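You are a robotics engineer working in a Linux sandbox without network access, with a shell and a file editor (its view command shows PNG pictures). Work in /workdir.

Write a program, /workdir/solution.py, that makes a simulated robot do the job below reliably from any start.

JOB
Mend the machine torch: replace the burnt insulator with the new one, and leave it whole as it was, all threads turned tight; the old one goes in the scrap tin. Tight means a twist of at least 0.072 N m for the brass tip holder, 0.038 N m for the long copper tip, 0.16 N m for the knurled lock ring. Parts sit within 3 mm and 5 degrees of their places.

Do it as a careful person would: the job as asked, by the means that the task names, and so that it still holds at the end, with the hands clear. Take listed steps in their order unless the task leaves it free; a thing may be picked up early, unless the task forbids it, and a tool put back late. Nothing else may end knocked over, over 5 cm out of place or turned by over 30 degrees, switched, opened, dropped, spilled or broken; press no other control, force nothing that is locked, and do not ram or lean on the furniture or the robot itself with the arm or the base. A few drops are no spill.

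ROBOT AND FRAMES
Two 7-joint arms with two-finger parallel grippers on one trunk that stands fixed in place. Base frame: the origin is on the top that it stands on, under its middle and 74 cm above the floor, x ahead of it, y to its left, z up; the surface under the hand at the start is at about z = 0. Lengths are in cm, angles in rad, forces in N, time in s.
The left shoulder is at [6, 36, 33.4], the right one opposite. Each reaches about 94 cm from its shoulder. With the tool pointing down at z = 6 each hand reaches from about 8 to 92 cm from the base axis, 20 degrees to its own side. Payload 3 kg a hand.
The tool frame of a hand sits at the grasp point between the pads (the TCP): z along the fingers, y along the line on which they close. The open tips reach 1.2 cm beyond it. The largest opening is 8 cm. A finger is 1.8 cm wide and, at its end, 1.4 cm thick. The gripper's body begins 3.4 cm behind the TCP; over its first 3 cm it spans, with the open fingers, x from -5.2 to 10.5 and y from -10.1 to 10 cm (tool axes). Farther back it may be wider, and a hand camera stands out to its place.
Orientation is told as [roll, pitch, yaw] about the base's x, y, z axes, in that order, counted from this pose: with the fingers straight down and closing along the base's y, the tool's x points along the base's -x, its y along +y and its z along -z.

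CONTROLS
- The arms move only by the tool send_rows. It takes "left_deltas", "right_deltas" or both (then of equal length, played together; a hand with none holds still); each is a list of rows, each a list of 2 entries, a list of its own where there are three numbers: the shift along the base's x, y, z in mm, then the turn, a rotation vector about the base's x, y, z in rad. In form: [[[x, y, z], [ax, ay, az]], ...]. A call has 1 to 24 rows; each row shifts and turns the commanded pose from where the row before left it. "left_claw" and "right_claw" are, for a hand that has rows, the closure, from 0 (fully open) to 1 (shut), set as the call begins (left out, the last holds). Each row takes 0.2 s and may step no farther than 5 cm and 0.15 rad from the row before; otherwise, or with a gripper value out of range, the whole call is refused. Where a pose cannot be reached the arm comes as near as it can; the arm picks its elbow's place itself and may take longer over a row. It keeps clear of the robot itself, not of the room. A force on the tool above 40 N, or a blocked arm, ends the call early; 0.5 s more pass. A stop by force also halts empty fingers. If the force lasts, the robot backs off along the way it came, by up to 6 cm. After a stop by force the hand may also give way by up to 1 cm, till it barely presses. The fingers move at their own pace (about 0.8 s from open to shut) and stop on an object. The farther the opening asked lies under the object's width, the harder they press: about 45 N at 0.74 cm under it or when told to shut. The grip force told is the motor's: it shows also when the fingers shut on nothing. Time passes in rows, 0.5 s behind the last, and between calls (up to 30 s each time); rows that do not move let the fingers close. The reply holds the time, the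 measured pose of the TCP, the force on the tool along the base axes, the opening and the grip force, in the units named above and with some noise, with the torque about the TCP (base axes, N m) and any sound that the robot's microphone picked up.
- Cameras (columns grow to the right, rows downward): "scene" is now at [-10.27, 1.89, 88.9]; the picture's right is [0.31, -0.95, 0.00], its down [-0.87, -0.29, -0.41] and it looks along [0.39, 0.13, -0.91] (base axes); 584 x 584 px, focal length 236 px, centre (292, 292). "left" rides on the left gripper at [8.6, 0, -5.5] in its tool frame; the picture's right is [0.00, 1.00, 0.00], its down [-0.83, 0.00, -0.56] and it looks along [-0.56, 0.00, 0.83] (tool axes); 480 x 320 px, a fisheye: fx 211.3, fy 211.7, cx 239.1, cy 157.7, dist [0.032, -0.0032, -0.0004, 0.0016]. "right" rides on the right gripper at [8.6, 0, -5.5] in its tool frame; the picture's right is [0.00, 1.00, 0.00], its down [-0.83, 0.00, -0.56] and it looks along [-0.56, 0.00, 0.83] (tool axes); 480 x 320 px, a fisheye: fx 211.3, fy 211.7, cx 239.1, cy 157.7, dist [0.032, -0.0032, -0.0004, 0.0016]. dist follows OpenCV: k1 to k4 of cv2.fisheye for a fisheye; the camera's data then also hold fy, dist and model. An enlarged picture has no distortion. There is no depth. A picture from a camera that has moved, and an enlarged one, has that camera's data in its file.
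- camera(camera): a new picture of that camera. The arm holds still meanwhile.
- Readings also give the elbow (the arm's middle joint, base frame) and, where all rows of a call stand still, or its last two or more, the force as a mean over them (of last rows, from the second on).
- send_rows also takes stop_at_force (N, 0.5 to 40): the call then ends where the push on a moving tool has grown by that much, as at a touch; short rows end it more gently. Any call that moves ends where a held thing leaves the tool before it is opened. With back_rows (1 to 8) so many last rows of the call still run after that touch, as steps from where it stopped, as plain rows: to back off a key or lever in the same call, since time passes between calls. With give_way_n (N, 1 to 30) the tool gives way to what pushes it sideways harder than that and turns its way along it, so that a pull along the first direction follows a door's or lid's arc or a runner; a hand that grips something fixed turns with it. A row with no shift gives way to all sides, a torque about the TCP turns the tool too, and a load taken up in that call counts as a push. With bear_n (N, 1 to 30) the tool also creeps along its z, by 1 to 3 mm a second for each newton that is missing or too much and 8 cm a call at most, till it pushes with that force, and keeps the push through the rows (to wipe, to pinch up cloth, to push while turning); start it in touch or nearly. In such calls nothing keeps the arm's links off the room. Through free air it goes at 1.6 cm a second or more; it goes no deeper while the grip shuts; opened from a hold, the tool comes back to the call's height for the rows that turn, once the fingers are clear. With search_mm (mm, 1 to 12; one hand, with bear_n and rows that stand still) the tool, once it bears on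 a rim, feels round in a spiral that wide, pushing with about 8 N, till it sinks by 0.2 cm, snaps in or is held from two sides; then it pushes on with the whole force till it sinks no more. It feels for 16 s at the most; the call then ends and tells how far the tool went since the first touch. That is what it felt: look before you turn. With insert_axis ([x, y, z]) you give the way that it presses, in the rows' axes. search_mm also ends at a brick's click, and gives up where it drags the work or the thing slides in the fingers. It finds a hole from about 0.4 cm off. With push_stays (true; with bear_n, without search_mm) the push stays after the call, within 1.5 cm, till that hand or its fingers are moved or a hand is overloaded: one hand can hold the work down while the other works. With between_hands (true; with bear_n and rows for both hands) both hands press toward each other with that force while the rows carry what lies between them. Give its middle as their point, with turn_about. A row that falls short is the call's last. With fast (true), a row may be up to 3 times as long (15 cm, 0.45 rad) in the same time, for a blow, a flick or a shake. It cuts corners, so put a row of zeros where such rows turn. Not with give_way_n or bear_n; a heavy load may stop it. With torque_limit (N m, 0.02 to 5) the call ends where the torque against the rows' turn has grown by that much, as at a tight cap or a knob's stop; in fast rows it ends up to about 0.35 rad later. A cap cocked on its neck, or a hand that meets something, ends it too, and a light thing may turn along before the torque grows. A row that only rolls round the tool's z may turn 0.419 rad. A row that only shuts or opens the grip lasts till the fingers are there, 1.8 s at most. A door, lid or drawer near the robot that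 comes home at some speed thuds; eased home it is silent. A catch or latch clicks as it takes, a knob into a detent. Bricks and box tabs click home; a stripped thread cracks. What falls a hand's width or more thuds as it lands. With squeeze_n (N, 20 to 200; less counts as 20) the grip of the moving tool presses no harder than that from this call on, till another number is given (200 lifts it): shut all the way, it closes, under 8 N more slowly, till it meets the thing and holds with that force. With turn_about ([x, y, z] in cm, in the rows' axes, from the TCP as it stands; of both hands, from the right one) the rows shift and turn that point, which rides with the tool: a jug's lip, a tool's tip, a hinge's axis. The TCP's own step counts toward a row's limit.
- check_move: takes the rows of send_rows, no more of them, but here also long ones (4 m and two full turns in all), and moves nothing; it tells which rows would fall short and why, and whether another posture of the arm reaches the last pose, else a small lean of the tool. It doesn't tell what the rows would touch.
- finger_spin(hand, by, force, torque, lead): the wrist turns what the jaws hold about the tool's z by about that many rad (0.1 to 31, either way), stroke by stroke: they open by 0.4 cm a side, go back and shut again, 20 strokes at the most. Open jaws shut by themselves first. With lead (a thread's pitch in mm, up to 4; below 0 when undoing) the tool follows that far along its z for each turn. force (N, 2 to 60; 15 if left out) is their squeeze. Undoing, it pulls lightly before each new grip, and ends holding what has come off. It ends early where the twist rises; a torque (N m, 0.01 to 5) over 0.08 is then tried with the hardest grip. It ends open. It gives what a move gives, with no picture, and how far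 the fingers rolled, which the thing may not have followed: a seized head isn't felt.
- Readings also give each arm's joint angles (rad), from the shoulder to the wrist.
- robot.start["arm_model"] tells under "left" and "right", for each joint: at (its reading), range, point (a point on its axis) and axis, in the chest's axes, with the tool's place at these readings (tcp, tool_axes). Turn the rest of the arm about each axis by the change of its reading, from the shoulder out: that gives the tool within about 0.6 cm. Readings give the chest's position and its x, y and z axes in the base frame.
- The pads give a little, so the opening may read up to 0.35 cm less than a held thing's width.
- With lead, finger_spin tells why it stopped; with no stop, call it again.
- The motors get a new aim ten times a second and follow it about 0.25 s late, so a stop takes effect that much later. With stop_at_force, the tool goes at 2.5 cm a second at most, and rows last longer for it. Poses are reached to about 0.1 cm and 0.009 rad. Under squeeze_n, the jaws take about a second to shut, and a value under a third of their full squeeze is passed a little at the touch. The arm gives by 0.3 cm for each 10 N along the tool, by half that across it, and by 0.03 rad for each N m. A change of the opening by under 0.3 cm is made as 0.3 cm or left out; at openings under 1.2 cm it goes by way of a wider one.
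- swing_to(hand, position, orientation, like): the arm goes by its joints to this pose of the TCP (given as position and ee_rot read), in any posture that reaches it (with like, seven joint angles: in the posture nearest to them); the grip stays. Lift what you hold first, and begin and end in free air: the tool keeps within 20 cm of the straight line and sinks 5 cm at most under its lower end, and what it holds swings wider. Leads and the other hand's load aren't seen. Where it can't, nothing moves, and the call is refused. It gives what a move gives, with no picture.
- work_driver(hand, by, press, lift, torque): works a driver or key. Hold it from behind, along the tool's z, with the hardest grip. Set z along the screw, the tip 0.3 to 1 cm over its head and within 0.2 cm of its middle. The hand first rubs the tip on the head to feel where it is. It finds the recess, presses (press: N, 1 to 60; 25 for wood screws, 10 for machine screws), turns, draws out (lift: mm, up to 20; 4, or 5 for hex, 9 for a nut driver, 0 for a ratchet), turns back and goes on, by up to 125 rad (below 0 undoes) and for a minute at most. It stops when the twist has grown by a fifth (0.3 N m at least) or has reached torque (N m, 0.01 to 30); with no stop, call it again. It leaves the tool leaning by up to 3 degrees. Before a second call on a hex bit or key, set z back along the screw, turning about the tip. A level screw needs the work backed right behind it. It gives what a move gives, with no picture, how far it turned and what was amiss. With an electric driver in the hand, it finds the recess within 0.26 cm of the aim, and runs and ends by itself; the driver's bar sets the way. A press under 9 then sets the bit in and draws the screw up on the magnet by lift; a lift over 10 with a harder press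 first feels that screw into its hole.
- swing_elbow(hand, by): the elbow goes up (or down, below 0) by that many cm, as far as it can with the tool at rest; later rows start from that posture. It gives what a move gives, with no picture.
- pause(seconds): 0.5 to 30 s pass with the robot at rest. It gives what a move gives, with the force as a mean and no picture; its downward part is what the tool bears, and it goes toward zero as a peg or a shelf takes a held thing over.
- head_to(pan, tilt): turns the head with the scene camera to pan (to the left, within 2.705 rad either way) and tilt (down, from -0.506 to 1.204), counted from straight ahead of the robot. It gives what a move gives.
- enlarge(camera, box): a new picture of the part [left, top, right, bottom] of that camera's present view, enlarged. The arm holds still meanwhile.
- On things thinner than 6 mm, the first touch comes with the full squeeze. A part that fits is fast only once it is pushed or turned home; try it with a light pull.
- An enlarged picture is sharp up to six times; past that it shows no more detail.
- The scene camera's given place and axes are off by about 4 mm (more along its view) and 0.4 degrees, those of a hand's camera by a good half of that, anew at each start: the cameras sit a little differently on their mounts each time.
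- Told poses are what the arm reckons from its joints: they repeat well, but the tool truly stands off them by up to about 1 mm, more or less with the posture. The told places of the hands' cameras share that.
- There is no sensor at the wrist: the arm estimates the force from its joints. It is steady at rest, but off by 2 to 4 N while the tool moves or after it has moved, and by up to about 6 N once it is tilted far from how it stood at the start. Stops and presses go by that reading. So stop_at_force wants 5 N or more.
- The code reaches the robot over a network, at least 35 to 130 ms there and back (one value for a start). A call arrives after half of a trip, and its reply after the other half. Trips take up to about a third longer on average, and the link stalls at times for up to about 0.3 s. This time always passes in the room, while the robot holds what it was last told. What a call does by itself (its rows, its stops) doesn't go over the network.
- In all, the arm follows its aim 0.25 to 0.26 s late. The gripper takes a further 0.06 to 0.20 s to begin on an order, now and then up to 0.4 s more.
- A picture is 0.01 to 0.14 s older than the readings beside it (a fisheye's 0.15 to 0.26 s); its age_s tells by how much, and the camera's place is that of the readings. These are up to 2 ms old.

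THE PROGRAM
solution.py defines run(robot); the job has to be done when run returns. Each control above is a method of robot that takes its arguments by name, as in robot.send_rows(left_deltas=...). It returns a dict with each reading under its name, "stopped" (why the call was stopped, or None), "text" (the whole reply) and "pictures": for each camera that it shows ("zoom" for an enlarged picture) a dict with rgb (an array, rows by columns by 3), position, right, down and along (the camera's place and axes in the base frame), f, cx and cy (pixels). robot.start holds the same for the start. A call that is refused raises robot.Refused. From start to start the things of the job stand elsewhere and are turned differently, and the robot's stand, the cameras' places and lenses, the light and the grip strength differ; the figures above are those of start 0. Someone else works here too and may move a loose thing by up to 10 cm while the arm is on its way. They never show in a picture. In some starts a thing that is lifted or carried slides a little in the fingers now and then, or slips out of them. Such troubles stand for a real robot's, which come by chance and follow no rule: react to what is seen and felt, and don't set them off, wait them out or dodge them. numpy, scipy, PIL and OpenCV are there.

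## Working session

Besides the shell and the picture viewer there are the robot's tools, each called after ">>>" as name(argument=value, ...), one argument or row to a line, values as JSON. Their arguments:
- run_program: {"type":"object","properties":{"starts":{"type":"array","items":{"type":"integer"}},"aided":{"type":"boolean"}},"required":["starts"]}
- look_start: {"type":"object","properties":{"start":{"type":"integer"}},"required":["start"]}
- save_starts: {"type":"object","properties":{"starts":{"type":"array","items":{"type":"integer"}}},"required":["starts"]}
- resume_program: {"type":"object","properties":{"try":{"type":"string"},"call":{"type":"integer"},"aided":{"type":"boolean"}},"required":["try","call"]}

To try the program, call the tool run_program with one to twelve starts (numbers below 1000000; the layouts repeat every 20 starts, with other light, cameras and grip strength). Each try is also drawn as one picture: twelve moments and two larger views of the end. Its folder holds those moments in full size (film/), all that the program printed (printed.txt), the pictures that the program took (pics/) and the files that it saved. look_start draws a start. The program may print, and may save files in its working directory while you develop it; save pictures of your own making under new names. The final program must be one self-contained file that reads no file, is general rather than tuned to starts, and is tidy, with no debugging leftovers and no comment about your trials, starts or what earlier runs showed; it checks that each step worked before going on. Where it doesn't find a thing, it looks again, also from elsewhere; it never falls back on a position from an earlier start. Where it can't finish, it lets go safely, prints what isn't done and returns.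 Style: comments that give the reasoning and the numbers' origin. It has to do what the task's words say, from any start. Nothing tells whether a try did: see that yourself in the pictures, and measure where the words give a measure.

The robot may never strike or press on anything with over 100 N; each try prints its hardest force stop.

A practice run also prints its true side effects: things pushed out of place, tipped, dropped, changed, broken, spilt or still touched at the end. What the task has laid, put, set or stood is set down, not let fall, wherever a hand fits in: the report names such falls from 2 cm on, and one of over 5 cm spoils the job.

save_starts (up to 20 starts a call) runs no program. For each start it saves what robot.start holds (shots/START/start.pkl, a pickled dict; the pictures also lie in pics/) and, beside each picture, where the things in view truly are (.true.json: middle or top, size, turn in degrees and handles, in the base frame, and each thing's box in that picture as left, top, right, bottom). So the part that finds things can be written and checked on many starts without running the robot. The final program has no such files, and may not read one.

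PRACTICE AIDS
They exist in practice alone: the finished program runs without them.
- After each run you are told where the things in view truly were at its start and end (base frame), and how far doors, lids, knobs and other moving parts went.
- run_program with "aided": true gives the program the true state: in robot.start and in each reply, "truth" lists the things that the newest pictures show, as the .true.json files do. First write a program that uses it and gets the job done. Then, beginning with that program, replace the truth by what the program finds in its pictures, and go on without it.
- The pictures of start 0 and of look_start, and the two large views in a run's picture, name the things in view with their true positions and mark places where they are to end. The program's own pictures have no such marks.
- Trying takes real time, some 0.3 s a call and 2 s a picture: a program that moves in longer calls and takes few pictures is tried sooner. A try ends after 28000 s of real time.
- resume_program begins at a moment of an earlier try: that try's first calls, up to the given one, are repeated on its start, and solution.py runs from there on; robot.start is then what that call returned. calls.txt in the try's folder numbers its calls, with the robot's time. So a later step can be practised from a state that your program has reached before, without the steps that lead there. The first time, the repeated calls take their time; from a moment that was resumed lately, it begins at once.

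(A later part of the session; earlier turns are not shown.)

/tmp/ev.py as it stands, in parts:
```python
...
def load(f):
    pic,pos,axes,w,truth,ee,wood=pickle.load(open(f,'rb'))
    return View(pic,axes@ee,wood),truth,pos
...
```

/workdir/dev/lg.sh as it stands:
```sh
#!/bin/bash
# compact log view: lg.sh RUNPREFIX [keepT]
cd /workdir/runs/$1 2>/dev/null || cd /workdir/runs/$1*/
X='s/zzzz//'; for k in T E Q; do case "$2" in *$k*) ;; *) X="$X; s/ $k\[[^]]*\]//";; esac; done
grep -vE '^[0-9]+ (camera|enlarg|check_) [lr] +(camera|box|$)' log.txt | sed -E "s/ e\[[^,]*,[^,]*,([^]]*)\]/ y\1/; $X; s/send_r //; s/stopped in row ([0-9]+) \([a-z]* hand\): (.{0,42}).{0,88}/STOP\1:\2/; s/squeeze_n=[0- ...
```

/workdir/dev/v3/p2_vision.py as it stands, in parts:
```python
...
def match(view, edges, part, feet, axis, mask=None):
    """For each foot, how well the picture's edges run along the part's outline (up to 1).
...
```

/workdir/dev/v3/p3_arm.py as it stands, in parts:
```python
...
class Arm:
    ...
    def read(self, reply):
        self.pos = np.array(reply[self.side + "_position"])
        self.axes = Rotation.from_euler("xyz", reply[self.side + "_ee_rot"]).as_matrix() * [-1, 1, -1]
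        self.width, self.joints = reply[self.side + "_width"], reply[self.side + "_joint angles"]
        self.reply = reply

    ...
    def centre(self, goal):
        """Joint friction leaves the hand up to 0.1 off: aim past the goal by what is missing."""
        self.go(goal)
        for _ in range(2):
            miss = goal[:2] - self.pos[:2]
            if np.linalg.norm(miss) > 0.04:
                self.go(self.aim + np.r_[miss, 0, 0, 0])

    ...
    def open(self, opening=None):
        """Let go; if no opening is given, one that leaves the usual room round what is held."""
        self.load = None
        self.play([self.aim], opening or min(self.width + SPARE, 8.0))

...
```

```bash
cd /workdir && for r in 028_start68 028_start71 028_start61 028_start64 028_start78 026_start47; do echo == $r; grep -B3 -E '^# (feel_to|lower) 11.20 14' runs/$r/log.txt | grep -E 'stop_at_force=14' | sed -E 's/ E\[.*stop_at_force=14//; s/stopped in row.*measured one//; s/T\[[^]]*\]//' | cut -c1-220; done; grep AXIS runs/028_start{68,71}/log.txt
```

```text
== 028_start68
394 send_r r t768.7 p[31.9,8.05,16.69] e[0.003,0.0,1.044] F[-0.5,-0.5,-0.7]  w2.63 g20.3  noz[31.9,8.1,15.2] y-177 t0 ring[31.9,8.1,10.7] y-121 t0
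395 send_r r t770.6 p[31.84,8.05,15.52] e[0.0,-0.002,1.044] F[-0.5,-0.1,-1.1]  w2.66 g19.7 stopped in row 6 (right hand): the force on the tool changed by as much as was asked; the commanded pose now lies on the row's li
396 send_r r t772.8 p[31.97,8.08,13.85] e[0.0,-0.002,1.035] F[-0.5,-0.4,-0.4]  w2.63 g20.2 stopped in row 8 (right hand): the force on the tool changed by as much as was asked; the commanded pose now lies on the row's li
428 send_r r t830.4 p[31.89,8.01,16.68] e[0.0,0.002,1.038] F[-0.2,-0.6,-0.3]  w2.52 g19.3  noz[31.9,8.1,15.2] y94 t0 ring[31.9,8.0,10.8] y150 t0
429 send_r r t832.2 p[31.93,8.05,15.39] e[0.0,0.002,1.04] F[0.2,-0.1,-1.7]  w2.52 g18.6 stopped in row 6 (right hand): the force on the tool changed by as much as was asked; the commanded pose now lies on the row's line,
430 send_r r t833.6 p[31.95,8.04,15.39] e[0.0,0.0,1.04] F[-0.5,1.2,-0.1]  w2.52 g18.7 stopped in row 4 (right hand): the force on the tool changed by as much as was asked; the commanded pose now lies on the row's line, a
464 send_r r t893.8 p[31.86,8.04,16.72] e[0.0,0.0,1.037] F[0.2,-1.6,-0.5]  w2.66 g19.7  noz[31.8,8.0,15.2] y5 t0 ring[31.9,8.0,10.8] y61 t0
465 send_r r t895.6 p[31.88,8.01,15.49] e[0.003,0.002,1.037] F[0.0,1.1,-2.3]  w2.66 g19.5 stopped in row 6 (right hand): the force on the tool changed by as much as was asked; the commanded pose now lies on the row's lin
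466 send_r r t897.0 p[31.85,8.09,15.41] e[-0.007,0.0,1.039] F[0.2,-0.7,-2.2]  w2.66 g19.7 stopped in row 4 (right hand): the force on the tool changed by as much as was asked; the commanded pose now lies on the row's lin
502 send_r r t961.2 p[31.83,8.06,17.66] e[0.007,0.005,1.04] F[-0.2,0.4,-1.5]  w2.52 g19.7 stopped in row 24 (right hand): the force on the tool changed by as much as was asked; the commanded pose now lies on the row's li
503 send_r r t962.6 p[31.86,8.1,17.62] e[-0.003,0.0,1.04] F[-0.7,-0.6,-2.3]  w2.52 g21.3 stopped in row 4 (right hand): the force on the tool changed by as much as was asked; the commanded pose now lies on the row's line
536 send_r r t1019.5 p[31.82,8.03,16.77] e[-0.005,-0.004,1.042] F[-0.9,-0.8,-0.9]  w2.66 g19.6  noz[31.8,8.0,15.2] y-174 t0 ring[31.9,8.0,10.8] y-120 t0
537 send_r r t1022.1 p[31.92,8.05,13.87] e[-0.005,-0.004,1.042] F[-0.9,-0.3,-1.1]  w2.66 g20.5 stopped in row 10 (right hand): the force on the tool changed by as much as was asked; the commanded pose now lies on the row
538 send_r r t1023.5 p[31.91,8.04,13.82] e[-0.002,-0.007,1.042] F[-1.2,-0.8,0.7]  w2.66 g20.1 stopped in row 4 (right hand): the force on the tool changed by as much as was asked; the commanded pose now lies on the row's
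599 send_r r t1127.8 p[31.9,8.05,16.77] e[-0.003,0.002,1.042] F[-0.8,-1.8,-1.4]  w2.66 g20.0  noz[31.9,8.0,15.3] y6 t0 ring[31.9,8.0,10.8] y60 t0
600 send_r r t1129.5 p[31.91,8.15,15.49] e[-0.003,0.002,1.042] F[-0.6,-1.3,-1.4]  w2.66 g19.8 stopped in row 6 (right hand): the force on the tool changed by as much as was asked; the commanded pose now lies on the row's
601 send_r r t1131.0 p[31.92,8.1,15.46] e[0.003,0.0,1.04] F[0.0,-0.1,-2.6]  w2.66 g19.7 stopped in row 4 (right hand): the force on the tool changed by as much as was asked; the commanded pose now lies on the row's line,
635 send_r r t1190.7 p[31.91,8.0,16.73] e[0.003,0.006,1.04] F[-0.4,-2.1,-0.4]  w2.52 g19.7  noz[31.9,8.0,15.2] y-84 t0 ring[31.9,8.0,10.8] y-30 t0
636 send_r r t1194.3 p[31.97,7.99,11.32] e[0.003,0.004,1.04] F[-1.2,-0.7,0.5]  w2.52 g20.1  noz[32.0,8.0,9.8] y-84 t0 ring[32.0,8.0,6.3] y-30 t0
== 028_start71
399 send_r l t757.6 p[31.98,-2.03,16.7] e[-0.004,0.0,-0.971] F[1.7,-0.9,-0.6]  w2.65 g20.9  noz[32.0,-2.1,15.2] y178 t0 ring[32.0,-2.1,10.8] y-177 t0
400 send_r l t760.3 p[31.95,-2.06,13.85] e[-0.004,-0.002,-0.971] F[2.5,-1.9,-2.0]  w2.65 g20.9 stopped in row 10 (left hand): the force on the tool changed by as much as was asked; the commanded pose now lies on the row'
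401 send_r l t761.6 p[31.98,-2.08,13.82] e[-0.004,0.0,-0.971] F[1.6,-0.8,-1.5]  w2.65 g20.8 stopped in row 4 (left hand): the force on the tool changed by as much as was asked; the commanded pose now lies on the row's li
434 send_r l t823.6 p[31.94,-1.94,16.72] e[0.002,-0.002,-0.97] F[1.7,-0.1,0.6]  w2.54 g21.0  noz[32.0,-2.0,15.2] y89 t0 ring[31.9,-2.0,10.7] y92 t0
435 send_r l t827.2 p[31.96,-1.97,11.39] e[0.0,-0.002,-0.97] F[0.5,1.3,6.0]  w2.54 g21.0  noz[32.0,-2.0,9.8] y88 t0 ring[32.0,-2.0,6.3] y92 t0
== 028_start61
371 send_r l t722.2 p[31.85,-11.94,16.76] e[0.003,0.0,-1.075] F[0.3,-0.1,-2.6]  w2.6 g20.9  noz[31.9,-12.0,15.3] y-179 t0 ring[32.0,-12.0,10.8] y-178 t0
372 send_r l t725.8 p[31.9,-11.96,11.3] e[0.003,-0.002,-1.075] F[0.9,0.1,0.0]  w2.6 g21.2  noz[32.0,-12.0,9.8] y-179 t0 ring[32.0,-12.0,6.3] y-178 t0
== 028_start64
376 send_r r t778.7 p[31.95,7.96,16.8] e[0.0,-0.003,1.037] F[-0.8,1.4,-1.8]  w2.65 g20.7  noz[31.9,8.0,15.3] y-179 t0 ring[32.0,8.0,10.9] y-171 t0
377 send_r r t782.4 p[32.02,8.01,11.31] e[-0.002,-0.003,1.037] F[-0.3,0.7,1.4]  w2.65 g21.3  noz[32.0,8.0,9.8] y-179 t0 ring[32.0,8.0,6.3] y-171 t0
== 028_start78
465 send_r l t884.3 p[27.0,2.98,16.78] e[0.004,0.0,-1.005] F[-1.8,2.6,0.9]  w2.65 g20.7  noz[27.0,3.0,15.3] y178 t0 ring[27.0,3.0,10.8] y-162 t0
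466 send_r l t888.0 p[26.99,2.95,11.32] e[0.002,0.0,-1.005] F[-1.7,2.9,6.0]  w2.65 g20.9  noz[27.0,3.0,9.8] y178 t0 ring[27.0,3.0,6.3] y-162 t0
== 026_start47
383 send_r l t740.6 p[31.99,-1.92,16.76] e[0.0,0.004,-0.972] F[-2.1,2.0,1.0]  w2.6 g21.4  noz[32.0,-1.9,15.2] y-135 t0 ring[32.0,-2.0,10.8] y-127 t0
384 send_r l t743.2 p[31.99,-1.93,13.89] e[0.0,0.003,-0.97] F[-0.6,2.3,-1.6]  w2.59 g20.7 stopped in row 10 (left hand): the force on the tool changed by as much as was asked; the commanded pose now lies on the row's lin
385 send_r l t744.6 p[31.99,-1.96,13.85] e[0.0,0.004,-0.972] F[-2.8,2.0,-0.4]  w2.59 g21.1 stopped in row 4 (left hand): the force on the tool changed by as much as was asked; the commanded pose now lies on the row's lin
419 send_r l t804.7 p[32.05,-1.99,16.78] e[0.0,-0.002,-0.969] F[-0.3,2.5,1.5]  w2.64 g21.3  noz[32.0,-1.9,15.3] y-177 t0 ring[32.0,-2.0,10.8] y-170 t0
420 send_r l t808.3 p[32.0,-2.07,11.3] e[-0.001,-0.004,-0.969] F[-2.9,2.9,3.8]  w2.64 g21.2  noz[32.0,-2.0,9.8] y-177 t0 ring[32.0,-2.0,6.3] y-170 t0
runs/028_start68/log.txt:# AXIS [31.85  7.99] [31.91  8.02] [array([-0.16, -0.01, -0.  ]), array([-0.08, -0.33,  0.13])]
runs/028_start71/log.txt:# AXIS [31.91 -2.  ] [31.96 -2.03] [array([-0.21,  0.16,  0.26]), array([-0.23,  0.11,  0.13])]
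```

```bash
cd /workdir && cat > /tmp/ax.py <<'E'
import re,sys,glob,numpy as np
for run in sorted(glob.glob('/workdir/runs/028*')+glob.glob('/workdir/runs/026*')):
    L=open(run+'/log.txt').read().split('\n'); sec=''; A=None; H={'undo':[],'tighten':[]}; R=[]; T=None; fe=[]; seat=[]; arm=''
    for l in L:
        m=re.match(r'# >> (\w+) ?(\w*)',l)
        if m and m[1] not in('engage','untwist'): sec=m[1]+' '+m[2]
        if l.startswith('# AXIS'): v=re.findall(r'\[([^]]*)\]',l); V=np.array(v[0].split(),float); A=np.array(v[1].split(),float); T=A.round()
        m=re.match(r'\d+ send_r (\w) t\S+ p(\[.*?\]) e(\[.*?\]) .* w([\d.]+) g([\d.]+)',l)
        if m:
            p=np.array(eval(m[2])); e=eval(m[3]); g=float(m[5])
            if sec in('undo tip','tighten tip') and g>10: H[sec.split()[0]].append(np.r_[p[:2],e[2]]); arm=m[1]
            if sec.startswith('feel_axis') and g>10: fe.append(np.r_[p[:2],e[2]])
            if sec=='put_on nozzle' or sec.startswith('pick'):
                if 'stop_at_force=14' in l and p[2]<11.6 and g>10 and float(m[4])>2.3: seat.append(p[:2])
    if T is None or not H['undo']: continue
    def ls(P):
        P=np.array(P); n=np.c_[-np.sin(P[:,2]),np.cos(P[:,2])]; b=((P[:,:2]-T)*n).sum(1); x=np.linalg.lstsq(n,b,rcond=None)[0]; return x,np.std(n@x-b)
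    f=lambda v:str((np.array(v)*10).round(1).tolist())
    print(run[-11:],arm,'vis',f(V-T),'felt',f(A-T),'holder-ls',f(ls(H['undo']+H['tighten'])[0]),f(ls(H['undo']+H['tighten'])[1]),'mean',f(np.mean(H['undo']+H['tighten'],0)[:2]-T),'seat',f(seat[-1]-T) if seat else '')
E
python /tmp/ax.py; dev/lg.sh 028_start68 | grep -A12 'feel_axis' | grep -v check_ | cut -c1-120
```

```text
026_start41 l vis [-0.7, 0.1] felt [-0.8, 0.0] holder-ls [-0.5, 0.6] 0.2 mean [-0.1, 0.5] seat [-0.9, 1.2]
026_start42 l vis [-0.1, 0.6] felt [-0.3, 0.5] holder-ls [-0.0, 0.1] 0.1 mean [0.5, 0.2] seat 
026_start43 l vis [0.0, 0.2] felt [0.6, 0.5] holder-ls [0.8, 0.1] 0.1 mean [0.8, 0.2] seat [0.5, 0.0]
026_start45 l vis [-0.8, -1.0] felt [-0.3, -0.8] holder-ls [-0.0, -0.9] 0.1 mean [0.1, -0.9] seat [0.0, -1.8]
026_start47 l vis [-0.5, 0.3] felt [-0.1, -0.2] holder-ls [-0.1, -0.0] 0.1 mean [-0.0, 0.1] seat [0.0, -0.7]
026_start53 l vis [0.9, 0.3] felt [0.9, 0.1] holder-ls [0.1, 0.1] 0.1 mean [-0.1, 0.1] seat [0.8, -0.2]
026_start55 l vis [-0.2, 0.0] felt [-0.6, -0.2] holder-ls [-0.3, -0.1] 0.1 mean [0.1, -0.1] seat 
026_start57 l vis [-0.2, -0.3] felt [-0.8, -0.2] holder-ls [-0.3, 0.1] 0.1 mean [-0.1, 0.1] seat [0.0, -0.7]
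026_start58 l vis [-0.4, 1.1] felt [-0.3, 0.8] holder-ls [-0.3, 0.7] 0.1 mean [-0.1, 0.7] seat 
028_start61 l vis [-1.7, -0.5] felt [-1.3, -0.1] holder-ls [-0.5, 0.3] 0.1 mean [-0.4, 0.3] seat [-1.0, 0.4]
028_start62 l vis [0.3, -0.4] felt [0.6, 0.1] holder-ls [0.0, -0.0] 0.1 mean [-0.0, -0.0] seat [0.8, -0.1]
028_start63 l vis [-0.7, -0.7] felt [-0.4, -0.6] holder-ls [-0.5, -0.3] 0.1 mean [-0.4, -0.3] seat [-0.5, 0.2]
028_start64 r vis [-1.0, 0.1] felt [-0.4, 0.1] holder-ls [0.3, -0.3] 0.2 mean [0.2, -0.3] seat [0.2, 0.1]
028_start65 l vis [0.1, -0.5] felt [-0.1, -0.3] holder-ls [0.1, -0.1] 0.1 mean [0.2, -0.1] seat [0.4, -0.8]
028_start66 l vis [-1.2, -0.6] felt [-0.7, -0.6] holder-ls [-0.4, 0.0] 0.1 mean [-0.3, 0.0] seat [-0.7, -0.1]
028_start67 l vis [-1.0, -0.3] felt [-0.7, -0.4] holder-ls [0.1, -0.1] 0.1 mean [0.2, -0.1] seat [-0.2, 0.0]
028_start68 r vis [-1.5, -0.1] felt [-0.9, 0.2] holder-ls [-0.1, -0.1] 0.2 mean [0.2, 0.2] seat [-0.3, -0.1]
028_start70 l vis [-1.1, 0.0] felt [-0.6, -0.1] holder-ls [0.0, 0.2] 0.1 mean [0.2, 0.2] seat [-0.4, 0.5]
028_start71 l vis [-0.9, 0.0] felt [-0.4, -0.3] holder-ls [-0.4, 0.2] 0.1 mean [-0.5, 0.1] seat [-0.4, 0.3]
028_start74 l vis [0.3, -0.3] felt [0.1, -0.1] holder-ls [-0.0, -0.1] 0.2 mean [0.0, -0.1] seat [0.7, -1.0]
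028_start78 l vis [-0.6, -0.3] felt [-0.2, -0.1] holder-ls [0.2, 0.3] 0.1 mean [0.2, 0.2] seat [-0.1, -0.5]
# >> feel_axis
40 r t48.6 p[31.88,7.99,17.5] y1.047 F[0.0,-0.4,0.1] w7.99 g0.0 
41 r t50.6 p[31.86,8.04,17.57] y0.251 F[0.0,0.1,0.4] w7.99 g0.2 
42 r t55.2 p[31.86,8.02,11.3] y0.251 F[-0.1,-0.9,1.4] w4.21 g0.1 stop_at_force=12 
# feel_to 11.30 12 4.25 -> True
43 r t56.8 p[31.87,8.01,11.3] y0.251 F[-0.1,-1.1,1.5] w2.56 g19.9 
44 r t57.8 p[31.87,8.01,11.3] y0.251 F[-0.1,-1.0,1.4] w4.25 g0.1 
45 r t60.9 p[31.85,7.98,11.28] y1.822 F[0.0,0.5,-0.3] w4.25 g0.2 
46 r t62.5 p[31.92,8.0,11.28] y1.82 F[2.6,-0.9,0.5] w2.63 g19.6 noz[31.9,8.0,9.8] y-90 t0
47 r t63.5 p[31.82,8.03,11.29] y1.82 F[0.1,-0.3,-0.1] w4.25 g0.1 noz[32.0,8.0,9.8] y-90 t0
48 r t64.7 p[31.86,7.98,17.53] y1.818 F[0.3,0.1,-0.7] w4.25 g0.0 
# AXIS [31.85 7.99] [31.91 8.02] [array([-0.16, -0.01, -0. ]), array([-0.08, -0.33, 0.13])]
```

```bash
cd /workdir && cat > /tmp/ax2.py <<'E'
import re,sys,glob,numpy as np
res={}
for run in sorted(glob.glob('/workdir/runs/028*')):
    L=open(run+'/log.txt').read().split('\n'); sec=''; A=None; prev=None; goal=None
    for l in L:
        m=re.match(r'# >> (\w+) ?(\S*) ?(.*)',l)
        if m and m[1] not in('untwist',): 
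            sec=m[1]+' '+m[2]
            if m[1]=='set_down': goal=np.array(eval(m[3]))[:2]
        if l.startswith('# AXIS'): A=np.array(re.findall(r'\[([^]]*)\]',l)[1].split(),float)
        m=re.match(r'\d+ send_r (\w) t\S+ p(\[.*?\]) e(\[.*?\]) .* w([\d.]+) g([\d.]+)',l)
        if m:
            p=np.array(eval(m[2]))
            if 'stop_at_force' in l and A is not None and prev is not None and p[2]<prev[2]-1 and 'stopped' not in l:
                if sec.startswith(('tighten_tip','engage tip')): res.setdefault('plain '+m[1],[]).append(np.r_[prev[:2]-A,p[:2]-A])
                if sec.startswith('lift_off') : res.setdefault('centred '+m[1],[]).append(np.r_[prev[:2]-A,p[:2]-A])
            prev=p
for k,v in res.items():
    v=np.array(v)*10; print(k,len(v),'mean',v.mean(0).round(2),'sd',v.std(0).round(2),'corr',[round(np.corrcoef(v[:,i],v[:,i+2])[0,1],2) for i in (0,1)])
E
python /tmp/ax2.py; for r in 67 68; do dev/lg.sh 028_start$r EQ | grep -B4 -A5 'untwist Refused' | grep -v check_ | cut -c1-150; done
```

```text
centred l 30 mean [ 0.07 -0.05  0.19 -0.02] sd [0.28 0.33 0.34 0.31] corr [np.float64(0.37), np.float64(0.25)]
plain l 30 mean [-0.09  0.07 -0.    0.  ] sd [0.28 0.29 0.33 0.29] corr [np.float64(0.21), np.float64(0.57)]
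centred r 6 mean [-0.12 -0.08  0.13  0.08] sd [0.25 0.21 0.19 0.07] corr [np.float64(0.32), np.float64(0.36)]
plain r 6 mean [ 0.02 -0.28 -0.03 -0.03] sd [0.26 0.18 0.2  0.43] corr [np.float64(0.5), np.float64(0.42)]
358 l t651.8 p[31.9,-2.08,17.01] y-0.967 F[-0.5,1.5,1.8] w1.84 g20.8 E[0,21,62] Q[2.5,0.4,-1.5,2.5,0.7,0.7,-0.5] hol[31.9,-2.1,16.6] y125 t0
359 l t653.0 p[31.86,-2.03,21.58] y-0.967 F[-1.4,0.4,1.8] w1.84 g20.8 E[-3,23,62] Q[2.7,0.5,-1.7,2.5,0.6,0.9,-0.5] hol[31.9,-2.0,21.1] y125 t0
# >> untwist
# !! untwist Refused it found no way there; nothing moved
# !! put_on Refused it found no way there; nothing moved
# >> recover tip
360 l t654.2 p[31.87,-2.03,21.58] y-0.967 F[-0.9,0.5,1.6] w1.84 g20.9 E[-3,23,62] Q[2.7,0.5,-1.7,2.5,0.6,0.9,-0.5] stop_at_force=10 
# feel_to 21.50 10 -> True
# >> park l l
566 r t1072.1 p[31.79,0.93,27.03] y1.538 F[-1.1,-1.5,-1.7] w2.52 g20.4 E[14,-40,65] Q[-1.2,0.4,2.2,2.5,-0.4,0.9,-0.3] noz[31.8,1.0,25.6] y124 t0 ring[
567 r t1073.2 p[31.86,0.9,33.28] y1.537 F[-0.6,-1.1,-2.7] w2.52 g19.5 E[15,-42,64] Q[-1.3,0.5,2.3,2.4,-0.4,1.1,-0.3] noz[31.8,0.9,31.8] y124 t0 ring[3
# >> untwist
# !! untwist Refused it found no way there; nothing moved
# !! put_on Refused it found no way there; nothing moved
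# >> recover nozzle
568 r t1074.5 p[31.85,0.9,33.33] y1.537 F[-0.4,-1.1,-2.3] w2.52 g19.2 E[15,-42,64] Q[-1.3,0.5,2.3,2.4,-0.4,1.1,-0.3] stop_at_force=10 noz[31.8,0.9,31.
# feel_to 33.35 10 -> True
# >> park r r
```

```bash
cd /workdir && for r in 67 68; do dev/lg.sh 028_start$r EQ | grep -B12 -A14 'untwist Refused' | grep -v -E 'check_|^# (grips|fit|!!)' | sed -E 's/ F\[[^]]*\]//; s/ (noz|hol|ring)\[.*//' | cut -c1-150; echo; done; grep -h -A1 '>> untwist' runs/028*/log.txt | grep swing | grep -oE 'Q\[[^]]*\]' | tr '\n' ' '
```

```text
350 l t634.9 p[32.93,11.91,6.71] y-2.164 w3.5 g0.1 E[11,24,63] Q[1.6,0.2,-0.7,2.8,0.6,0.2,-1.8] 
351 l t638.5 p[32.98,11.93,1.53] y-2.162 w3.5 g0.0 E[14,18,60] Q[1.3,0.4,-0.3,2.7,1.0,0.1,-2.2] stop_at_force=8 
# feel_to 1.50 8 -> True
352 l t640.6 p[32.98,11.93,1.53] y-2.162 w1.6 g20.2 E[14,18,60] Q[1.3,0.4,-0.3,2.7,1.0,0.1,-2.2] 
353 l t641.8 p[32.98,11.93,1.52] y-2.162 w3.4 g0.0 E[14,18,60] Q[1.3,0.4,-0.3,2.7,1.0,0.1,-2.2] 
354 l t645.0 p[32.99,11.94,1.54] y-0.594 w3.4 g0.0 E[11,16,59] Q[1.5,0.5,-0.6,2.7,1.2,0.3,-0.8] 
355 l t646.6 p[32.99,11.94,1.53] y-0.594 w1.84 g20.2 E[11,16,59] Q[1.5,0.5,-0.6,2.7,1.2,0.3,-0.8] 
356 l t648.2 p[32.98,11.9,4.57] y-0.594 w1.84 g20.1 E[10,19,61] Q[1.7,0.3,-0.7,2.7,1.0,0.3,-0.6]
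358 l t651.8 p[31.9,-2.08,17.01] y-0.967 w1.84 g20.8 E[0,21,62] Q[2.5,0.4,-1.5,2.5,0.7,0.7,-0.5]
359 l t653.0 p[31.86,-2.03,21.58] y-0.967 w1.84 g20.8 E[-3,23,62] Q[2.7,0.5,-1.7,2.5,0.6,0.9,-0.5]
# >> untwist
# >> recover tip
360 l t654.2 p[31.87,-2.03,21.58] y-0.967 w1.84 g20.9 E[-3,23,62] Q[2.7,0.5,-1.7,2.5,0.6,0.9,-0.5] stop_at_force=10 
# feel_to 21.50 10 -> True
# >> park l l
# >> untwist
361 swing_ l t658.3 p[31.83,-2.0,21.61] y-0.961 w1.84 g20.8 E[9,32,66] Q[1.0,-0.1,-0.0,2.5,-0.0,0.7,0.0] position=[31.87, -2.03, 21.58] orientation=[0
# >> set_down l [33.0,12.0,1.5,-2.17,0.0]
364 l t661.5 p[33.0,12.01,6.32] y-2.166 w1.84 g20.5 E[15,27,64] Q[0.9,0.1,-0.2,2.8,0.1,0.2,-1.5]
365 l t662.5 p[33.03,11.98,3.96] y-2.174 w1.84 g20.5 E[17,25,62] Q[0.9,0.2,-0.1,2.8,0.2,0.1,-1.6]
366 l t665.0 p[33.06,11.94,1.53] y-2.174 w1.84 g20.5 E[19,23,60] Q[0.8,0.3,-0.0,2.8,0.2,0.0,-1.6] stop_at_force=6 STOP10:the force on the tool changed

558 r t1055.9 p[31.81,-6.08,11.06] y0.462 w4.36 g0.1 E[13,-30,65] Q[0.0,0.0,0.8,2.7,-0.1,0.4,0.5] 
559 r t1059.5 p[31.79,-6.14,5.87] y0.462 w4.36 g0.0 E[20,-29,62] Q[0.2,0.3,0.5,2.7,-0.6,0.3,0.8] stop_at_force=8 
# feel_to 5.90 8 -> True
560 r t1061.3 p[31.78,-6.14,5.87] y0.462 w2.66 g19.5 E[20,-29,62] Q[0.2,0.3,0.5,2.7,-0.6,0.3,0.8]
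561 r t1062.3 p[31.78,-6.15,5.86] y0.462 w4.25 g0.1 E[20,-29,62] Q[0.2,0.3,0.5,2.7,-0.6,0.3,0.8]
562 r t1065.5 p[31.77,-6.12,5.87] y2.037 w4.25 g0.1 E[23,-32,61] Q[-0.1,0.4,0.8,2.7,-0.9,0.3,-0.5] 
563 r t1067.3 p[31.78,-6.12,5.86] y2.037 w2.52 g19.8 E[23,-32,61] Q[-0.1,0.4,0.8,2.7,-0.9,0.3,-0.5]
564 r t1068.7 p[31.75,-6.16,8.89] y2.035 w2.52 g20.0 E[20,-33,63] Q[-0.3,0.3,1.0,2.7,-0.7,0.4,-0.7]
566 r t1072.1 p[31.79,0.93,27.03] y1.538 w2.52 g20.4 E[14,-40,65] Q[-1.2,0.4,2.2,2.5,-0.4,0.9,-0.3]
567 r t1073.2 p[31.86,0.9,33.28] y1.537 w2.52 g19.5 E[15,-42,64] Q[-1.3,0.5,2.3,2.4,-0.4,1.1,-0.3]
# >> untwist
# >> recover nozzle
568 r t1074.5 p[31.85,0.9,33.33] y1.537 w2.52 g19.2 E[15,-42,64] Q[-1.3,0.5,2.3,2.4,-0.4,1.1,-0.3] stop_at_force=10
# feel_to 33.35 10 -> True
# >> park r r
# >> untwist
569 swing_ r t1079.4 p[31.88,0.9,33.3] y1.541 w2.52 g19.7 E[5,-37,66] Q[1.0,-0.3,0.0,2.4,0.0,1.0,-0.6] position=[31.85, 0.9, 33.33] orientation=[0.003
# >> set_down r [32.0,-6.0,5.9,0.46,0.0]
572 r t1082.1 p[31.98,-6.0,11.83] y0.461 w2.52 g20.3 E[12,-30,65] Q[0.8,0.0,0.1,2.7,0.0,0.4,0.4]
573 r t1086.3 p[32.0,-5.95,5.85] y0.461 w2.52 g19.9 E[16,-25,62] Q[0.8,0.2,0.1,2.7,-0.1,0.2,0.4] stop_at_force=6 STOP18:the force on the tool changed 
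# feel_to 5.60 6 -> True

Q[0.8,0.1,0.3,2.2,-0.1,0.8,-1.6] Q[1.0,-0.1,0.1,2.4,0.0,0.8,-1.6] Q[0.8,-0.2,-0.1,2.7,-0.0,0.7,1.1] Q[0.8,0.1,0.3,2.2,-0.1,0.8,-1.6] Q[1.2,-0.1,0.0,2.6,0.0,0.7,-2.0] Q[0.8,0.0,0.2,2.3,-0.0,0.8,0.0] Q[1.0,-0.1,0.1,2.4,0.0,0.8,-0.1] Q[0.8,-0.4,-0.4,2.8,-0.2,0.7,0.4] Q[1.1,-0.1,0.1,2.1,0.0,1.1,1.2] Q[0.8,0.1,0.4,2.3,-0.0,0.8,-1.6] Q[0.9,-0.1,0.0,2.5,0.0,0.7,-0.8] Q[1.0,-0.1,-0.0,2.5,-0.0,0.7,0.0] Q[0.7,0.1,0.3,2.3,-0.0,0.8,-2.9] Q[0.8,-0.1,0.2,2.5,0.0,0.7,-0.5] Q[0.9,-0.1,0.2,2.2,0.0,1.1,-0.0] Q[0.9,-0.3,0.0,2.4,0.0,1.0,-0.6] Q[1.0,-0.3,0.0,2.4,0.0,1.0,-0.6] Q[0.8,-0.3,0.2,2.4,0.1,1.1,-0.6] Q[0.9,-0.1,0.1,2.5,0.0,0.7,-0.8] Q[0.7,-0.2,-0.2,2.7,-0.1,0.6,1.6] Q[0.7,-0.2,0.0,2.6,0.0,0.7,0.8] Q[1.0,-0.1,0.0,2.5,-0.0,0.8,-0.8] Q[1.0,0.0,0.1,2.4,-0.0,0.8,-1.6] Q[1.2,0.0,-0.2,2.4,0.0,0.7,-0.0] Q[1.0,-0.3,-0.0,2.7,-0.0,0.7,-0.4] Q[1.0,-0.2,0.1,2.6,0.0,0.7,-0.2] 
```

```bash
cd /workdir && grep -oE '^[0-9]+ [a-z_]+ [lr] |leaf\[[^]]*\] y-?[0-9]+ t[0-9]+' runs/027_start60/log.txt | awk '/^[0-9]+ /{n=$0; next} {print n,$0}'; for r in runs/028* runs/027* runs/026*; do echo -n "${r:5} $(grep -oE 'leaf\[[^]]*\]' $r/log.txt | sort -u | wc -l) $(grep -oE 'tin\[[^]]*\]' $r/log.txt | sort -u | wc -l) $(grep -oE 'mug\[[^]]*\]' $r/log.txt | sort -u | wc -l); "; done; echo; grep -c . runs/027_start60/printed.txt; head -c 600 runs/027_start60/printed.txt
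```

```text
46 swing_ l  leaf[53.0,-10.0,13.3] y-74 t0
028_start61 0 0 0; 028_start62 0 0 0; 028_start63 0 1 0; 028_start64 0 0 1; 028_start65 0 1 1; 028_start66 0 1 0; 028_start67 0 1 0; 028_start68 0 0 0; 028_start70 0 1 0; 028_start71 0 0 1; 028_start74 0 0 0; 028_start78 0 1 0; 027_start60 1 0 0; 027_start62 0 0 0; 027_start66 0 1 0; 027_start69 0 1 0; 027_start74 0 0 0; 027_start78 0 1 0; 026_start41 0 0 0; 026_start42 0 1 0; 026_start43 0 1 0; 026_start45 0 1 0; 026_start46 0 1 0; 026_start47 0 0 0; 026_start48 0 0 0; 026_start53 0 1 1; 026_start54 0 0 0; 026_start55 0 1 0; 026_start57 0 0 0; 026_start58 0 0 0; 
1
Stopped, as the left arm did not get to [32. -2. 27.] (stopped in row 3 (left hand): the force on the tool passed its limit at 40 N (the readings are from after the stop); the commanded pose is now the measured one). Not done: take off the nozzle, take off the tip holder, take off the gas diffuser, scrap the burnt insulator, fit the new insulator, fit the gas diffuser, fit the tip holder, tighten the tip holder, tighten the tip, fit the nozzle, tighten the lock ring, clear the hands.
```

```bash
cd /workdir && dev/lg.sh 027_start60 EQ | sed -n '/^3[6-9] /,/^5[0-2] /p' | head -24 | sed -E 's/ F\[[^]]*\]//' | cut -c1-170; python - <<'E'
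import pickle
for n in ('006','034','130'):
    t=pickle.load(open(f'/workdir/runs/027_start60/v{n}.pkl','rb'))[4]; print(n,t['leaf']['centre'],t['leaf']['yaw'])
E
grep locate runs/027_start60/log.txt | cut -c1-120
```

```text
36 l t40.9 p[32.01,-1.98,17.62] y-0.976 w8.0 g0.2 E[11,29,65] Q[0.1,0.0,0.9,2.5,-0.0,0.6,0.0] 
37 l t42.8 p[32.05,-2.02,17.62] y-0.182 w8.0 g0.0 E[11,29,65] Q[0.1,0.0,0.9,2.5,-0.0,0.6,0.8] 
38 l t47.4 p[32.05,-2.01,11.35] y-0.182 w4.2 g0.1 E[18,28,63] Q[0.2,0.2,0.7,2.5,-0.4,0.5,1.0] stop_at_force=12 
# lower 11.30 12 4.25 -> 0.05
39 l t48.9 p[32.08,-2.01,11.35] y-0.183 w2.6 g22.1 E[18,28,63] Q[0.2,0.2,0.7,2.5,-0.3,0.5,1.0] 
40 l t49.9 p[32.08,-2.0,11.35] y-0.183 w4.2 g0.0 E[18,28,63] Q[0.2,0.2,0.7,2.5,-0.3,0.5,1.0] 
41 l t53.0 p[32.0,-2.0,11.35] y-1.759 w4.2 g0.0 E[21,31,62] Q[-0.1,0.3,1.0,2.5,-0.6,0.5,-0.4] 
42 l t54.5 p[32.03,-2.0,11.34] y-1.758 w2.63 g21.6 E[21,31,62] Q[-0.1,0.3,1.0,2.5,-0.6,0.5,-0.4] 
43 l t55.5 p[32.03,-2.01,11.33] y-1.758 w4.22 g0.1 E[21,31,62] Q[-0.1,0.3,1.0,2.5,-0.6,0.5,-0.4] 
44 l t56.6 p[32.05,-1.99,17.54] y-1.758 w4.22 g0.2 E[14,31,65] Q[-0.5,0.1,1.5,2.5,-0.2,0.6,-0.7] 
# AXIS [32.04 -1.97] [32.03 -2. ] [array([-0.13, -0.03, -0.12]), array([-0.45, 0.02, 0.65])]
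# >> insist unscrew lock ring
# >> undo lock ring
# >> engage lock ring 5.40
45 l t57.9 p[32.04,-2.01,22.54] y-1.758 w4.22 g0.0 E[16,36,65] Q[-1.0,0.3,1.9,2.5,-0.4,0.8,-0.5] 
# >> untwist
46 swing_ l t62.2 p[32.02,-2.03,22.58] y-1.756 w4.22 g0.1 E[9,32,66] Q[0.9,-0.1,0.0,2.5,-0.0,0.8,-0.8] position=[32.04, -2.01, 22.54] orientation=[0.002, 0.001, -1.758] l
47 check_ l every row is in reach 
48 l t64.2 p[32.1,-1.98,17.52] y-0.974 w4.22 g0.0 E[11,29,65] Q[0.9,0.0,0.1,2.5,0.0,0.6,-0.0] 
49 check_ l every row is in reach 
# stroke_ends lock ring -> (-1.63,-3.47)
50 l t66.0 p[32.04,-1.98,18.47] y-1.636 w4.22 g0.2 E[10,30,65] Q[0.9,-0.0,0.1,2.5,0.0,0.6,-0.7] 
006 [52.7, -10.3, 13.3] -73.0
034 [52.7, -10.3, 13.3] -73.0
130 [53.0, -10.0, 13.3] -74.0
# locate is_white A A A -> ([43.18,-13.28,-1.3],0.74)
# locate is_blue A A A -> ([31.58,-2.17,-0.01],0.76)
# locate is_red A A A -> ([37.67,26.0,2.1],0.82)
```

```bash
cd /workdir
cat > solution.py <<'E'
import numpy as np
def run(robot):
    r=robot.start; s='left'; pos,rot=list(r[s+'_position']),list(r[s+'_ee_rot'])
    for k in range(7):
        q=r[s+'_joint angles']; print(r['time_s'],q,r[s+'_position'],r[s+'_elbow'],[t['centre'] for t in r.get('truth',[]) if 'leaf' in t['name']])
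        if abs(q[2])<0.3: break
        d=np.clip(q[2],-0.5,0.5)
        r=robot.swing_to(hand=s,position=pos,orientation=rot,like=(q+d*np.array([1,0,-1,0,0,0,0])).tolist())
    print(r['text'][-300:])
E
```

```text
(no output)
```

>>> resume_program(
  try="027_start60",
  call=45,
  aided=true,
)

```text
start 60: the program ran to its end; ended at 63 s after 7 calls; force stops 0; side effects: none; picture: runs/029_start60/film.png
truly, at the start (base frame, cm): new insulator middle [19.9, -12.7, 0.5], turned 115.0 degrees; long copper nozzle middle [32.0, -2.0, 9.8], turned -90.0 degrees; long copper tip middle [32.0, -2.0, 12.5], turned -90.0 degrees; knurled lock ring middle [32.0, -2.0, 5.4], turned -90.0 degrees; scrap tin top [37.6, 26.0, 0.4], turned -59.0 degrees; torch leaflet middle [52.7, -10.3, 13.3], turned -73.0 degrees; mug middle [66.0, 46.0, 4.8], turned 50.0 degrees; scrap tin middle [37.6, 26.0, 1.5], turned -59.0 degrees
truly, at the end (base frame, cm): new insulator middle [19.9, -12.7, 0.5], turned 115.0 degrees; long copper nozzle middle [32.0, -2.0, 9.8], turned -90.0 degrees; knurled lock ring middle [32.0, -2.0, 5.4], turned -90.0 degrees; scrap tin top [37.6, 26.0, 0.4], turned -59.0 degrees; torch leaflet middle [52.7, -10.3, 13.3], turned -73.0 degrees; scrap tin middle [37.6, 26.0, 1.5], turned -59.0 degrees
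57.9 [-0.967, 0.276, 1.932, 2.478, -0.368, 0.796, -0.517] [32.05, -2.01, 22.55] [15.59, 36.4, 64.61] [[52.7, -10.3, 13.3]]
58.8 [-0.894, 0.333, 1.859, 2.473, -0.449, 0.82, -0.459] [32.08, -2.01, 22.53] [17.3, 37.39, 64.0] [[52.7, -10.3, 13.3]]
59.6 [-0.878, 0.353, 1.845, 2.471, -0.471, 0.827, -0.443] [32.07, -2.01, 22.55] [17.68, 37.71, 63.79] [[52.7, -10.3, 13.3]]
60.3 [-0.85, 0.386, 1.819, 2.466, -0.513, 0.843, -0.412] [32.07, -2.03, 22.55] [18.62, 38.2, 63.41] [[52.7, -10.3, 13.3]]
61.1 [-0.838, 0.4, 1.808, 2.464, -0.532, 0.85, -0.398] [32.08, -2.04, 22.55] [19.01, 38.52, 63.3] [[52.7, -10.3, 13.3]]
61.9 [-0.829, 0.415, 1.799, 2.463, -0.55, 0.857, -0.386] [32.07, -2.03, 22.55] [19.41, 38.69, 63.11] [[52.7, -10.3, 13.3]]
62.7 [-0.819, 0.433, 1.791, 2.461, -0.571, 0.866, -0.37] [32.06, -2.04, 22.56] [19.8, 39.01, 62.8] [[52.7, -10.3, 13.3]]
: [0.4, 0.6, 1.6]
right_torque: [-0.17, -0.14, -0.13]
right_width: 8.0
right_finger_force: 0.1
right_joint angles: [-0.236, -0.225, 0.103, 2.194, 0.028, 1.175, -0.145]
right_elbow: [7.1, -35.41, 66.0]
chest position: [0.0, -0.01, 33.38]
chest axes: [[1.0, 0.0, 0.0], [0.0, 1.0, 0.0], [0.0, 0.0, 1.0]]
```

```bash
cd /workdir && cat dev/kin.py; grep -h -B2 -A1 '>> untwist' runs/028*/log.txt runs/026*/log.txt | grep -E '^[0-9]+ (send_r|swing_)' | sed -E 's/^[0-9]+ (s....). ([lr]) t([0-9.]+) p(\[[^]]*\]).* (E\[[^]]*\]) (Q\[[^]]*\]).*/\1 \2 \3 \4 \6/' | awk '/^send/{a=$0; t=$3; next} {printf "%s -> %.1fs %s\n", substr(a,7), $3-t, $5}' | head -50
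```

```text
import sys; sys.path.insert(0,'/workdir/dev')
from lib import *
S=pickle.load(open('/workdir/shots/0/start.pkl','rb'))
def rot(a,t):
    K=np.array([[0,-a[2],a[1]],[a[2],0,-a[0]],[-a[1],a[0],0]]); return np.eye(3)+np.sin(t)*K+(1-np.cos(t))*K@K
def fk(h,q):
    m=S['arm_model'][h]; R=np.eye(3); t=np.array(S['chest position'],float); P=[];A=[]
    for i in range(7):
        a=np.array(m['axis'][i]); a/=np.linalg.norm(a); p=np.array(m['point'][i])
        P.append(R@p+t); A.append(R@a)
        Q=rot(a,q[i]-m['at'][i]); t=t+R@(p-Q@p); R=R@Q
    return R@np.array(m['tcp'])+t, R@np.array(m['tool_axes']).T, np.array(P), np.array(A)
def ik(h,p,R,q,it=150,qref=None):
    rg=np.array(S['arm_model'][h]['range']); q=np.array(q,float)
    for _ in range(it):
        x,X,P,A=fk(h,q); e=np.r_[(p-x)/30,Rot.from_matrix(R@X.T).as_rotvec()]
        if np.abs(e).max()<2e-4: return q,True
        J=np.vstack([np.cross(A,x-P).T/30,A.T])
        W=np.diag(np.clip(np.minimum(q-rg[:,0],rg[:,1]-q)/.5,.02,1))
        dq=W@J.T@np.linalg.solve(J@W@J.T+1e-4*np.eye(6),e); dq*=min(1,.3/np.abs(dq).max())
        q=np.clip(q+dq,rg[:,0]+.03,rg[:,1]-.03)
    return q,False
def slant(psi,th): return Rz(psi+np.pi)@Ry(th)@R0
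if __name__=='__main__':
    print(slant(0,np.radians(50)).round(2))
    rng=np.random.default_rng(0)
    for T in ([27,-12],[32,-2],[32,8],[27,3]):
      for h in('right','left'):
        rg=np.array(S['arm_model'][h]['range']); out=[]
        for psi in range(-150,151,15):
            R=slant(np.radians(psi),np.radians(50)); best=None
            for k in range(8):
                q,ok=ik(h,np.array([*T,5.5]),R,np.array([.5,0,.3,2.5,0,.8,0])+rng.normal(size=7)*[.5,.4,.5,.2,1,.4,1.8],60)
                if ok:
                    P=fk(h,q)[2]; mg=np.minimum(q-rg[:,0],rg[:,1]-q).min()
                    if P[3][2]>45 and (best is None or mg>best[0]): best=(mg,q,P[4])
            if best: out.append(f"{psi}:{best[0]:.2f} q7={best[1][6]:.1f} w={best[2].round().astype(int).tolist()}")
        print(T,h,' | '.join(out))
l 42.0 [31.92,-11.96,22.57] Q[-0.2,0.4,1.3,2.2,-0.5,0.9,-1.2] -> 2.4s Q[0.8,0.1,0.3,2.2,-0.1,0.8,-1.6]
l 41.6 [26.92,-7.03,22.61] Q[-0.0,-0.1,1.2,2.4,0.2,0.8,-1.7] -> 2.6s Q[1.0,-0.1,0.1,2.4,0.0,0.8,-1.6]
l 637.7 [37.32,12.0,20.41] Q[1.6,-0.4,-1.0,2.7,-0.5,0.7,1.4] -> 2.2s Q[0.8,-0.2,-0.1,2.7,-0.0,0.7,1.1]
l 40.0 [32.02,-11.88,22.55] Q[-0.2,0.6,1.4,2.2,-0.7,1.0,-1.1] -> 2.7s Q[0.8,0.1,0.3,2.2,-0.1,0.8,-1.6]
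r 513.7 [21.04,5.92,20.38] Q[-0.6,0.3,1.8,2.5,-0.5,0.8,-1.7] -> 3.8s Q[1.2,-0.1,0.0,2.6,0.0,0.7,-2.0]
r 785.9 [31.98,8.06,22.6] Q[-0.3,0.1,1.3,2.3,-0.2,0.8,0.1] -> 2.8s Q[0.8,0.0,0.2,2.3,-0.0,0.8,0.0]
l 40.3 [26.99,-7.04,22.51] Q[-0.1,-0.1,1.2,2.4,0.2,0.8,-0.2] -> 2.7s Q[1.0,-0.1,0.1,2.4,0.0,0.8,-0.1]
l 666.5 [39.95,22.07,21.44] Q[1.4,-0.7,-1.1,2.7,-0.8,0.9,0.8] -> 2.0s Q[0.8,-0.4,-0.4,2.8,-0.2,0.7,0.4]
l 666.5 [39.95,22.07,21.44] Q[1.4,-0.7,-1.1,2.7,-0.8,0.9,0.8] -> -654.9s Q[1.1,-0.1,0.1,2.1,0.0,1.1,1.2]
l 42.7 [26.92,-11.96,22.53] Q[-0.2,0.5,1.4,2.3,-0.6,0.9,-1.2] -> 2.5s Q[0.8,0.1,0.4,2.3,-0.0,0.8,-1.6]
l 60.5 [31.9,-1.98,22.54] Q[-0.9,0.3,1.9,2.5,-0.4,0.8,-0.5] -> 3.9s Q[0.9,-0.1,0.0,2.5,0.0,0.7,-0.8]
l 653.0 [31.86,-2.03,21.58] Q[2.7,0.5,-1.7,2.5,0.6,0.9,-0.5] -> 5.3s Q[1.0,-0.1,-0.0,2.5,-0.0,0.7,0.0]
r 426.4 [31.89,8.0,21.41] Q[-0.3,0.3,1.4,2.3,-0.5,0.8,-2.6] -> 2.7s Q[0.7,0.1,0.3,2.3,-0.0,0.8,-2.9]
r 578.9 [31.91,3.35,21.57] Q[-0.3,-0.2,1.3,2.5,0.3,0.8,-0.7] -> 2.6s Q[0.8,-0.1,0.2,2.5,0.0,0.7,-0.5]
r 842.2 [31.88,7.99,33.34] Q[-0.3,-0.4,1.2,2.2,0.4,1.1,-0.3] -> 2.7s Q[0.9,-0.1,0.2,2.2,0.0,1.1,-0.0]
r 945.7 [31.77,0.94,33.31] Q[-1.2,0.5,2.3,2.4,-0.4,1.1,-0.3] -> 4.7s Q[0.9,-0.3,0.0,2.4,0.0,1.0,-0.6]
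r 1073.2 [31.86,0.9,33.28] Q[-1.3,0.5,2.3,2.4,-0.4,1.1,-0.3] -> 6.2s Q[1.0,-0.3,0.0,2.4,0.0,1.0,-0.6]
r 1179.8 [31.83,0.92,33.38] Q[-0.2,-0.6,1.0,2.3,0.6,1.2,-1.0] -> 2.4s Q[0.8,-0.3,0.2,2.4,0.1,1.1,-0.6]
l 60.0 [31.89,-1.96,22.53] Q[-0.9,0.3,1.9,2.5,-0.4,0.8,-0.5] -> 4.0s Q[0.9,-0.1,0.1,2.5,0.0,0.7,-0.8]
l 548.0 [41.14,15.92,18.55] Q[1.5,-0.3,-1.1,2.7,-0.4,0.7,1.9] -> 2.2s Q[0.7,-0.2,-0.2,2.7,-0.1,0.6,1.6]
l 589.7 [36.84,7.56,20.42] Q[2.7,0.4,-1.9,2.6,0.6,0.8,0.4] -> 4.2s Q[0.7,-0.2,0.0,2.6,0.0,0.7,0.8]
l 59.3 [31.9,-2.0,22.6] Q[-0.9,0.3,1.9,2.5,-0.4,0.8,-0.5] -> 3.8s Q[1.0,-0.1,0.0,2.5,-0.0,0.8,-0.8]
l 43.5 [31.94,-6.96,22.59] Q[-0.5,0.4,1.5,2.3,-0.5,0.9,-1.2] -> 3.2s Q[1.0,0.0,0.1,2.4,-0.0,0.8,-1.6]
l 599.2 [32.03,-6.94,21.49] Q[2.5,0.5,-1.5,2.3,0.6,0.9,-0.4] -> 3.2s Q[1.2,0.0,-0.2,2.4,0.0,0.7,-0.0]
l 318.3 [27.0,3.0,22.53] Q[-1.1,0.6,2.1,2.7,-0.6,0.9,0.1] -> 4.4s Q[1.0,-0.3,-0.0,2.7,-0.0,0.7,-0.4]
l 622.6 [25.92,-0.44,20.43] Q[2.9,0.8,-1.8,2.6,1.0,1.1,-0.9] -> 4.7s Q[1.0,-0.2,0.1,2.6,0.0,0.7,-0.2]
l 725.6 [31.89,-9.13,33.37] Q[2.3,-0.2,-1.2,2.2,-0.2,1.1,0.2] -> 2.8s Q[1.1,-0.1,-0.1,2.2,-0.0,1.1,0.1]
l 38.0 [26.87,-6.92,22.53] Q[-0.1,-0.2,1.2,2.4,0.2,0.8,-0.3] -> 2.6s Q[1.0,-0.1,0.2,2.4,0.0,0.8,-0.1]
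l 41.6 [31.87,-11.92,22.53] Q[-0.2,0.5,1.4,2.2,-0.7,1.0,-1.1] -> 2.5s Q[0.8,0.1,0.3,2.2,-0.1,0.8,-1.6]
l 571.6 [32.85,-9.17,21.46] Q[2.3,0.4,-1.3,2.3,0.5,0.9,0.8] -> 2.5s Q[1.3,0.1,-0.3,2.3,0.0,0.8,1.2]
l 61.8 [26.97,-7.06,22.49] Q[-0.7,0.2,1.8,2.4,-0.3,0.8,-0.5] -> 3.7s Q[1.0,-0.0,0.1,2.4,0.0,0.8,-0.8]
l 39.6 [27.01,-11.91,22.53] Q[-0.2,0.4,1.4,2.3,-0.5,0.9,-1.2] -> 2.6s Q[0.8,0.1,0.4,2.3,-0.0,0.8,-1.6]
l 59.5 [31.94,-1.95,22.62] Q[-0.9,0.3,1.9,2.5,-0.4,0.8,-0.5] -> 3.8s Q[0.9,-0.1,0.1,2.5,0.0,0.8,-0.8]
l 580.0 [31.83,-2.02,21.48] Q[2.8,0.3,-1.8,2.5,0.4,0.8,0.9] -> 3.8s Q[1.1,-0.1,-0.1,2.5,-0.0,0.7,1.3]
l 580.0 [31.83,-2.02,21.48] Q[2.8,0.3,-1.8,2.5,0.4,0.8,0.9] -> -568.5s Q[1.1,-0.1,0.1,2.1,0.0,1.1,1.2]
l 62.8 [32.09,-6.98,22.51] Q[-0.4,0.1,1.4,2.4,-0.1,0.8,-0.7] -> 3.0s Q[0.4,0.0,0.6,2.4,-0.0,0.8,-0.8]
l 42.1 [26.81,-6.89,22.58] Q[-0.1,-0.2,1.2,2.4,0.2,0.8,-1.8] -> 2.7s Q[1.0,-0.1,0.1,2.4,0.0,0.8,-1.6]
l 508.9 [42.53,2.66,18.94] Q[-1.1,-0.3,1.8,2.4,0.4,0.7,0.5] -> 3.7s Q[0.7,0.1,0.0,2.4,0.0,0.7,0.7]
l 508.9 [42.53,2.66,18.94] Q[-1.1,-0.3,1.8,2.4,0.4,0.7,0.5] -> 98.3s Q[0.7,-0.3,-0.8,2.2,-0.2,1.2,0.1]
l 41.2 [31.96,-12.0,22.51] Q[-0.2,0.5,1.3,2.2,-0.6,0.9,-1.2] -> 2.5s Q[0.8,0.1,0.3,2.2,-0.1,0.8,-1.6]
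l 721.6 [31.55,-9.22,33.35] Q[2.3,-0.3,-1.2,2.2,-0.3,1.1,0.3] -> 2.9s Q[1.1,-0.1,-0.1,2.2,-0.0,1.1,0.1]
l 416.5 [26.97,3.1,21.46] Q[-0.1,-0.7,1.2,2.7,0.8,0.9,0.7] -> 2.0s Q[0.6,-0.3,0.4,2.7,0.2,0.7,1.1]
```

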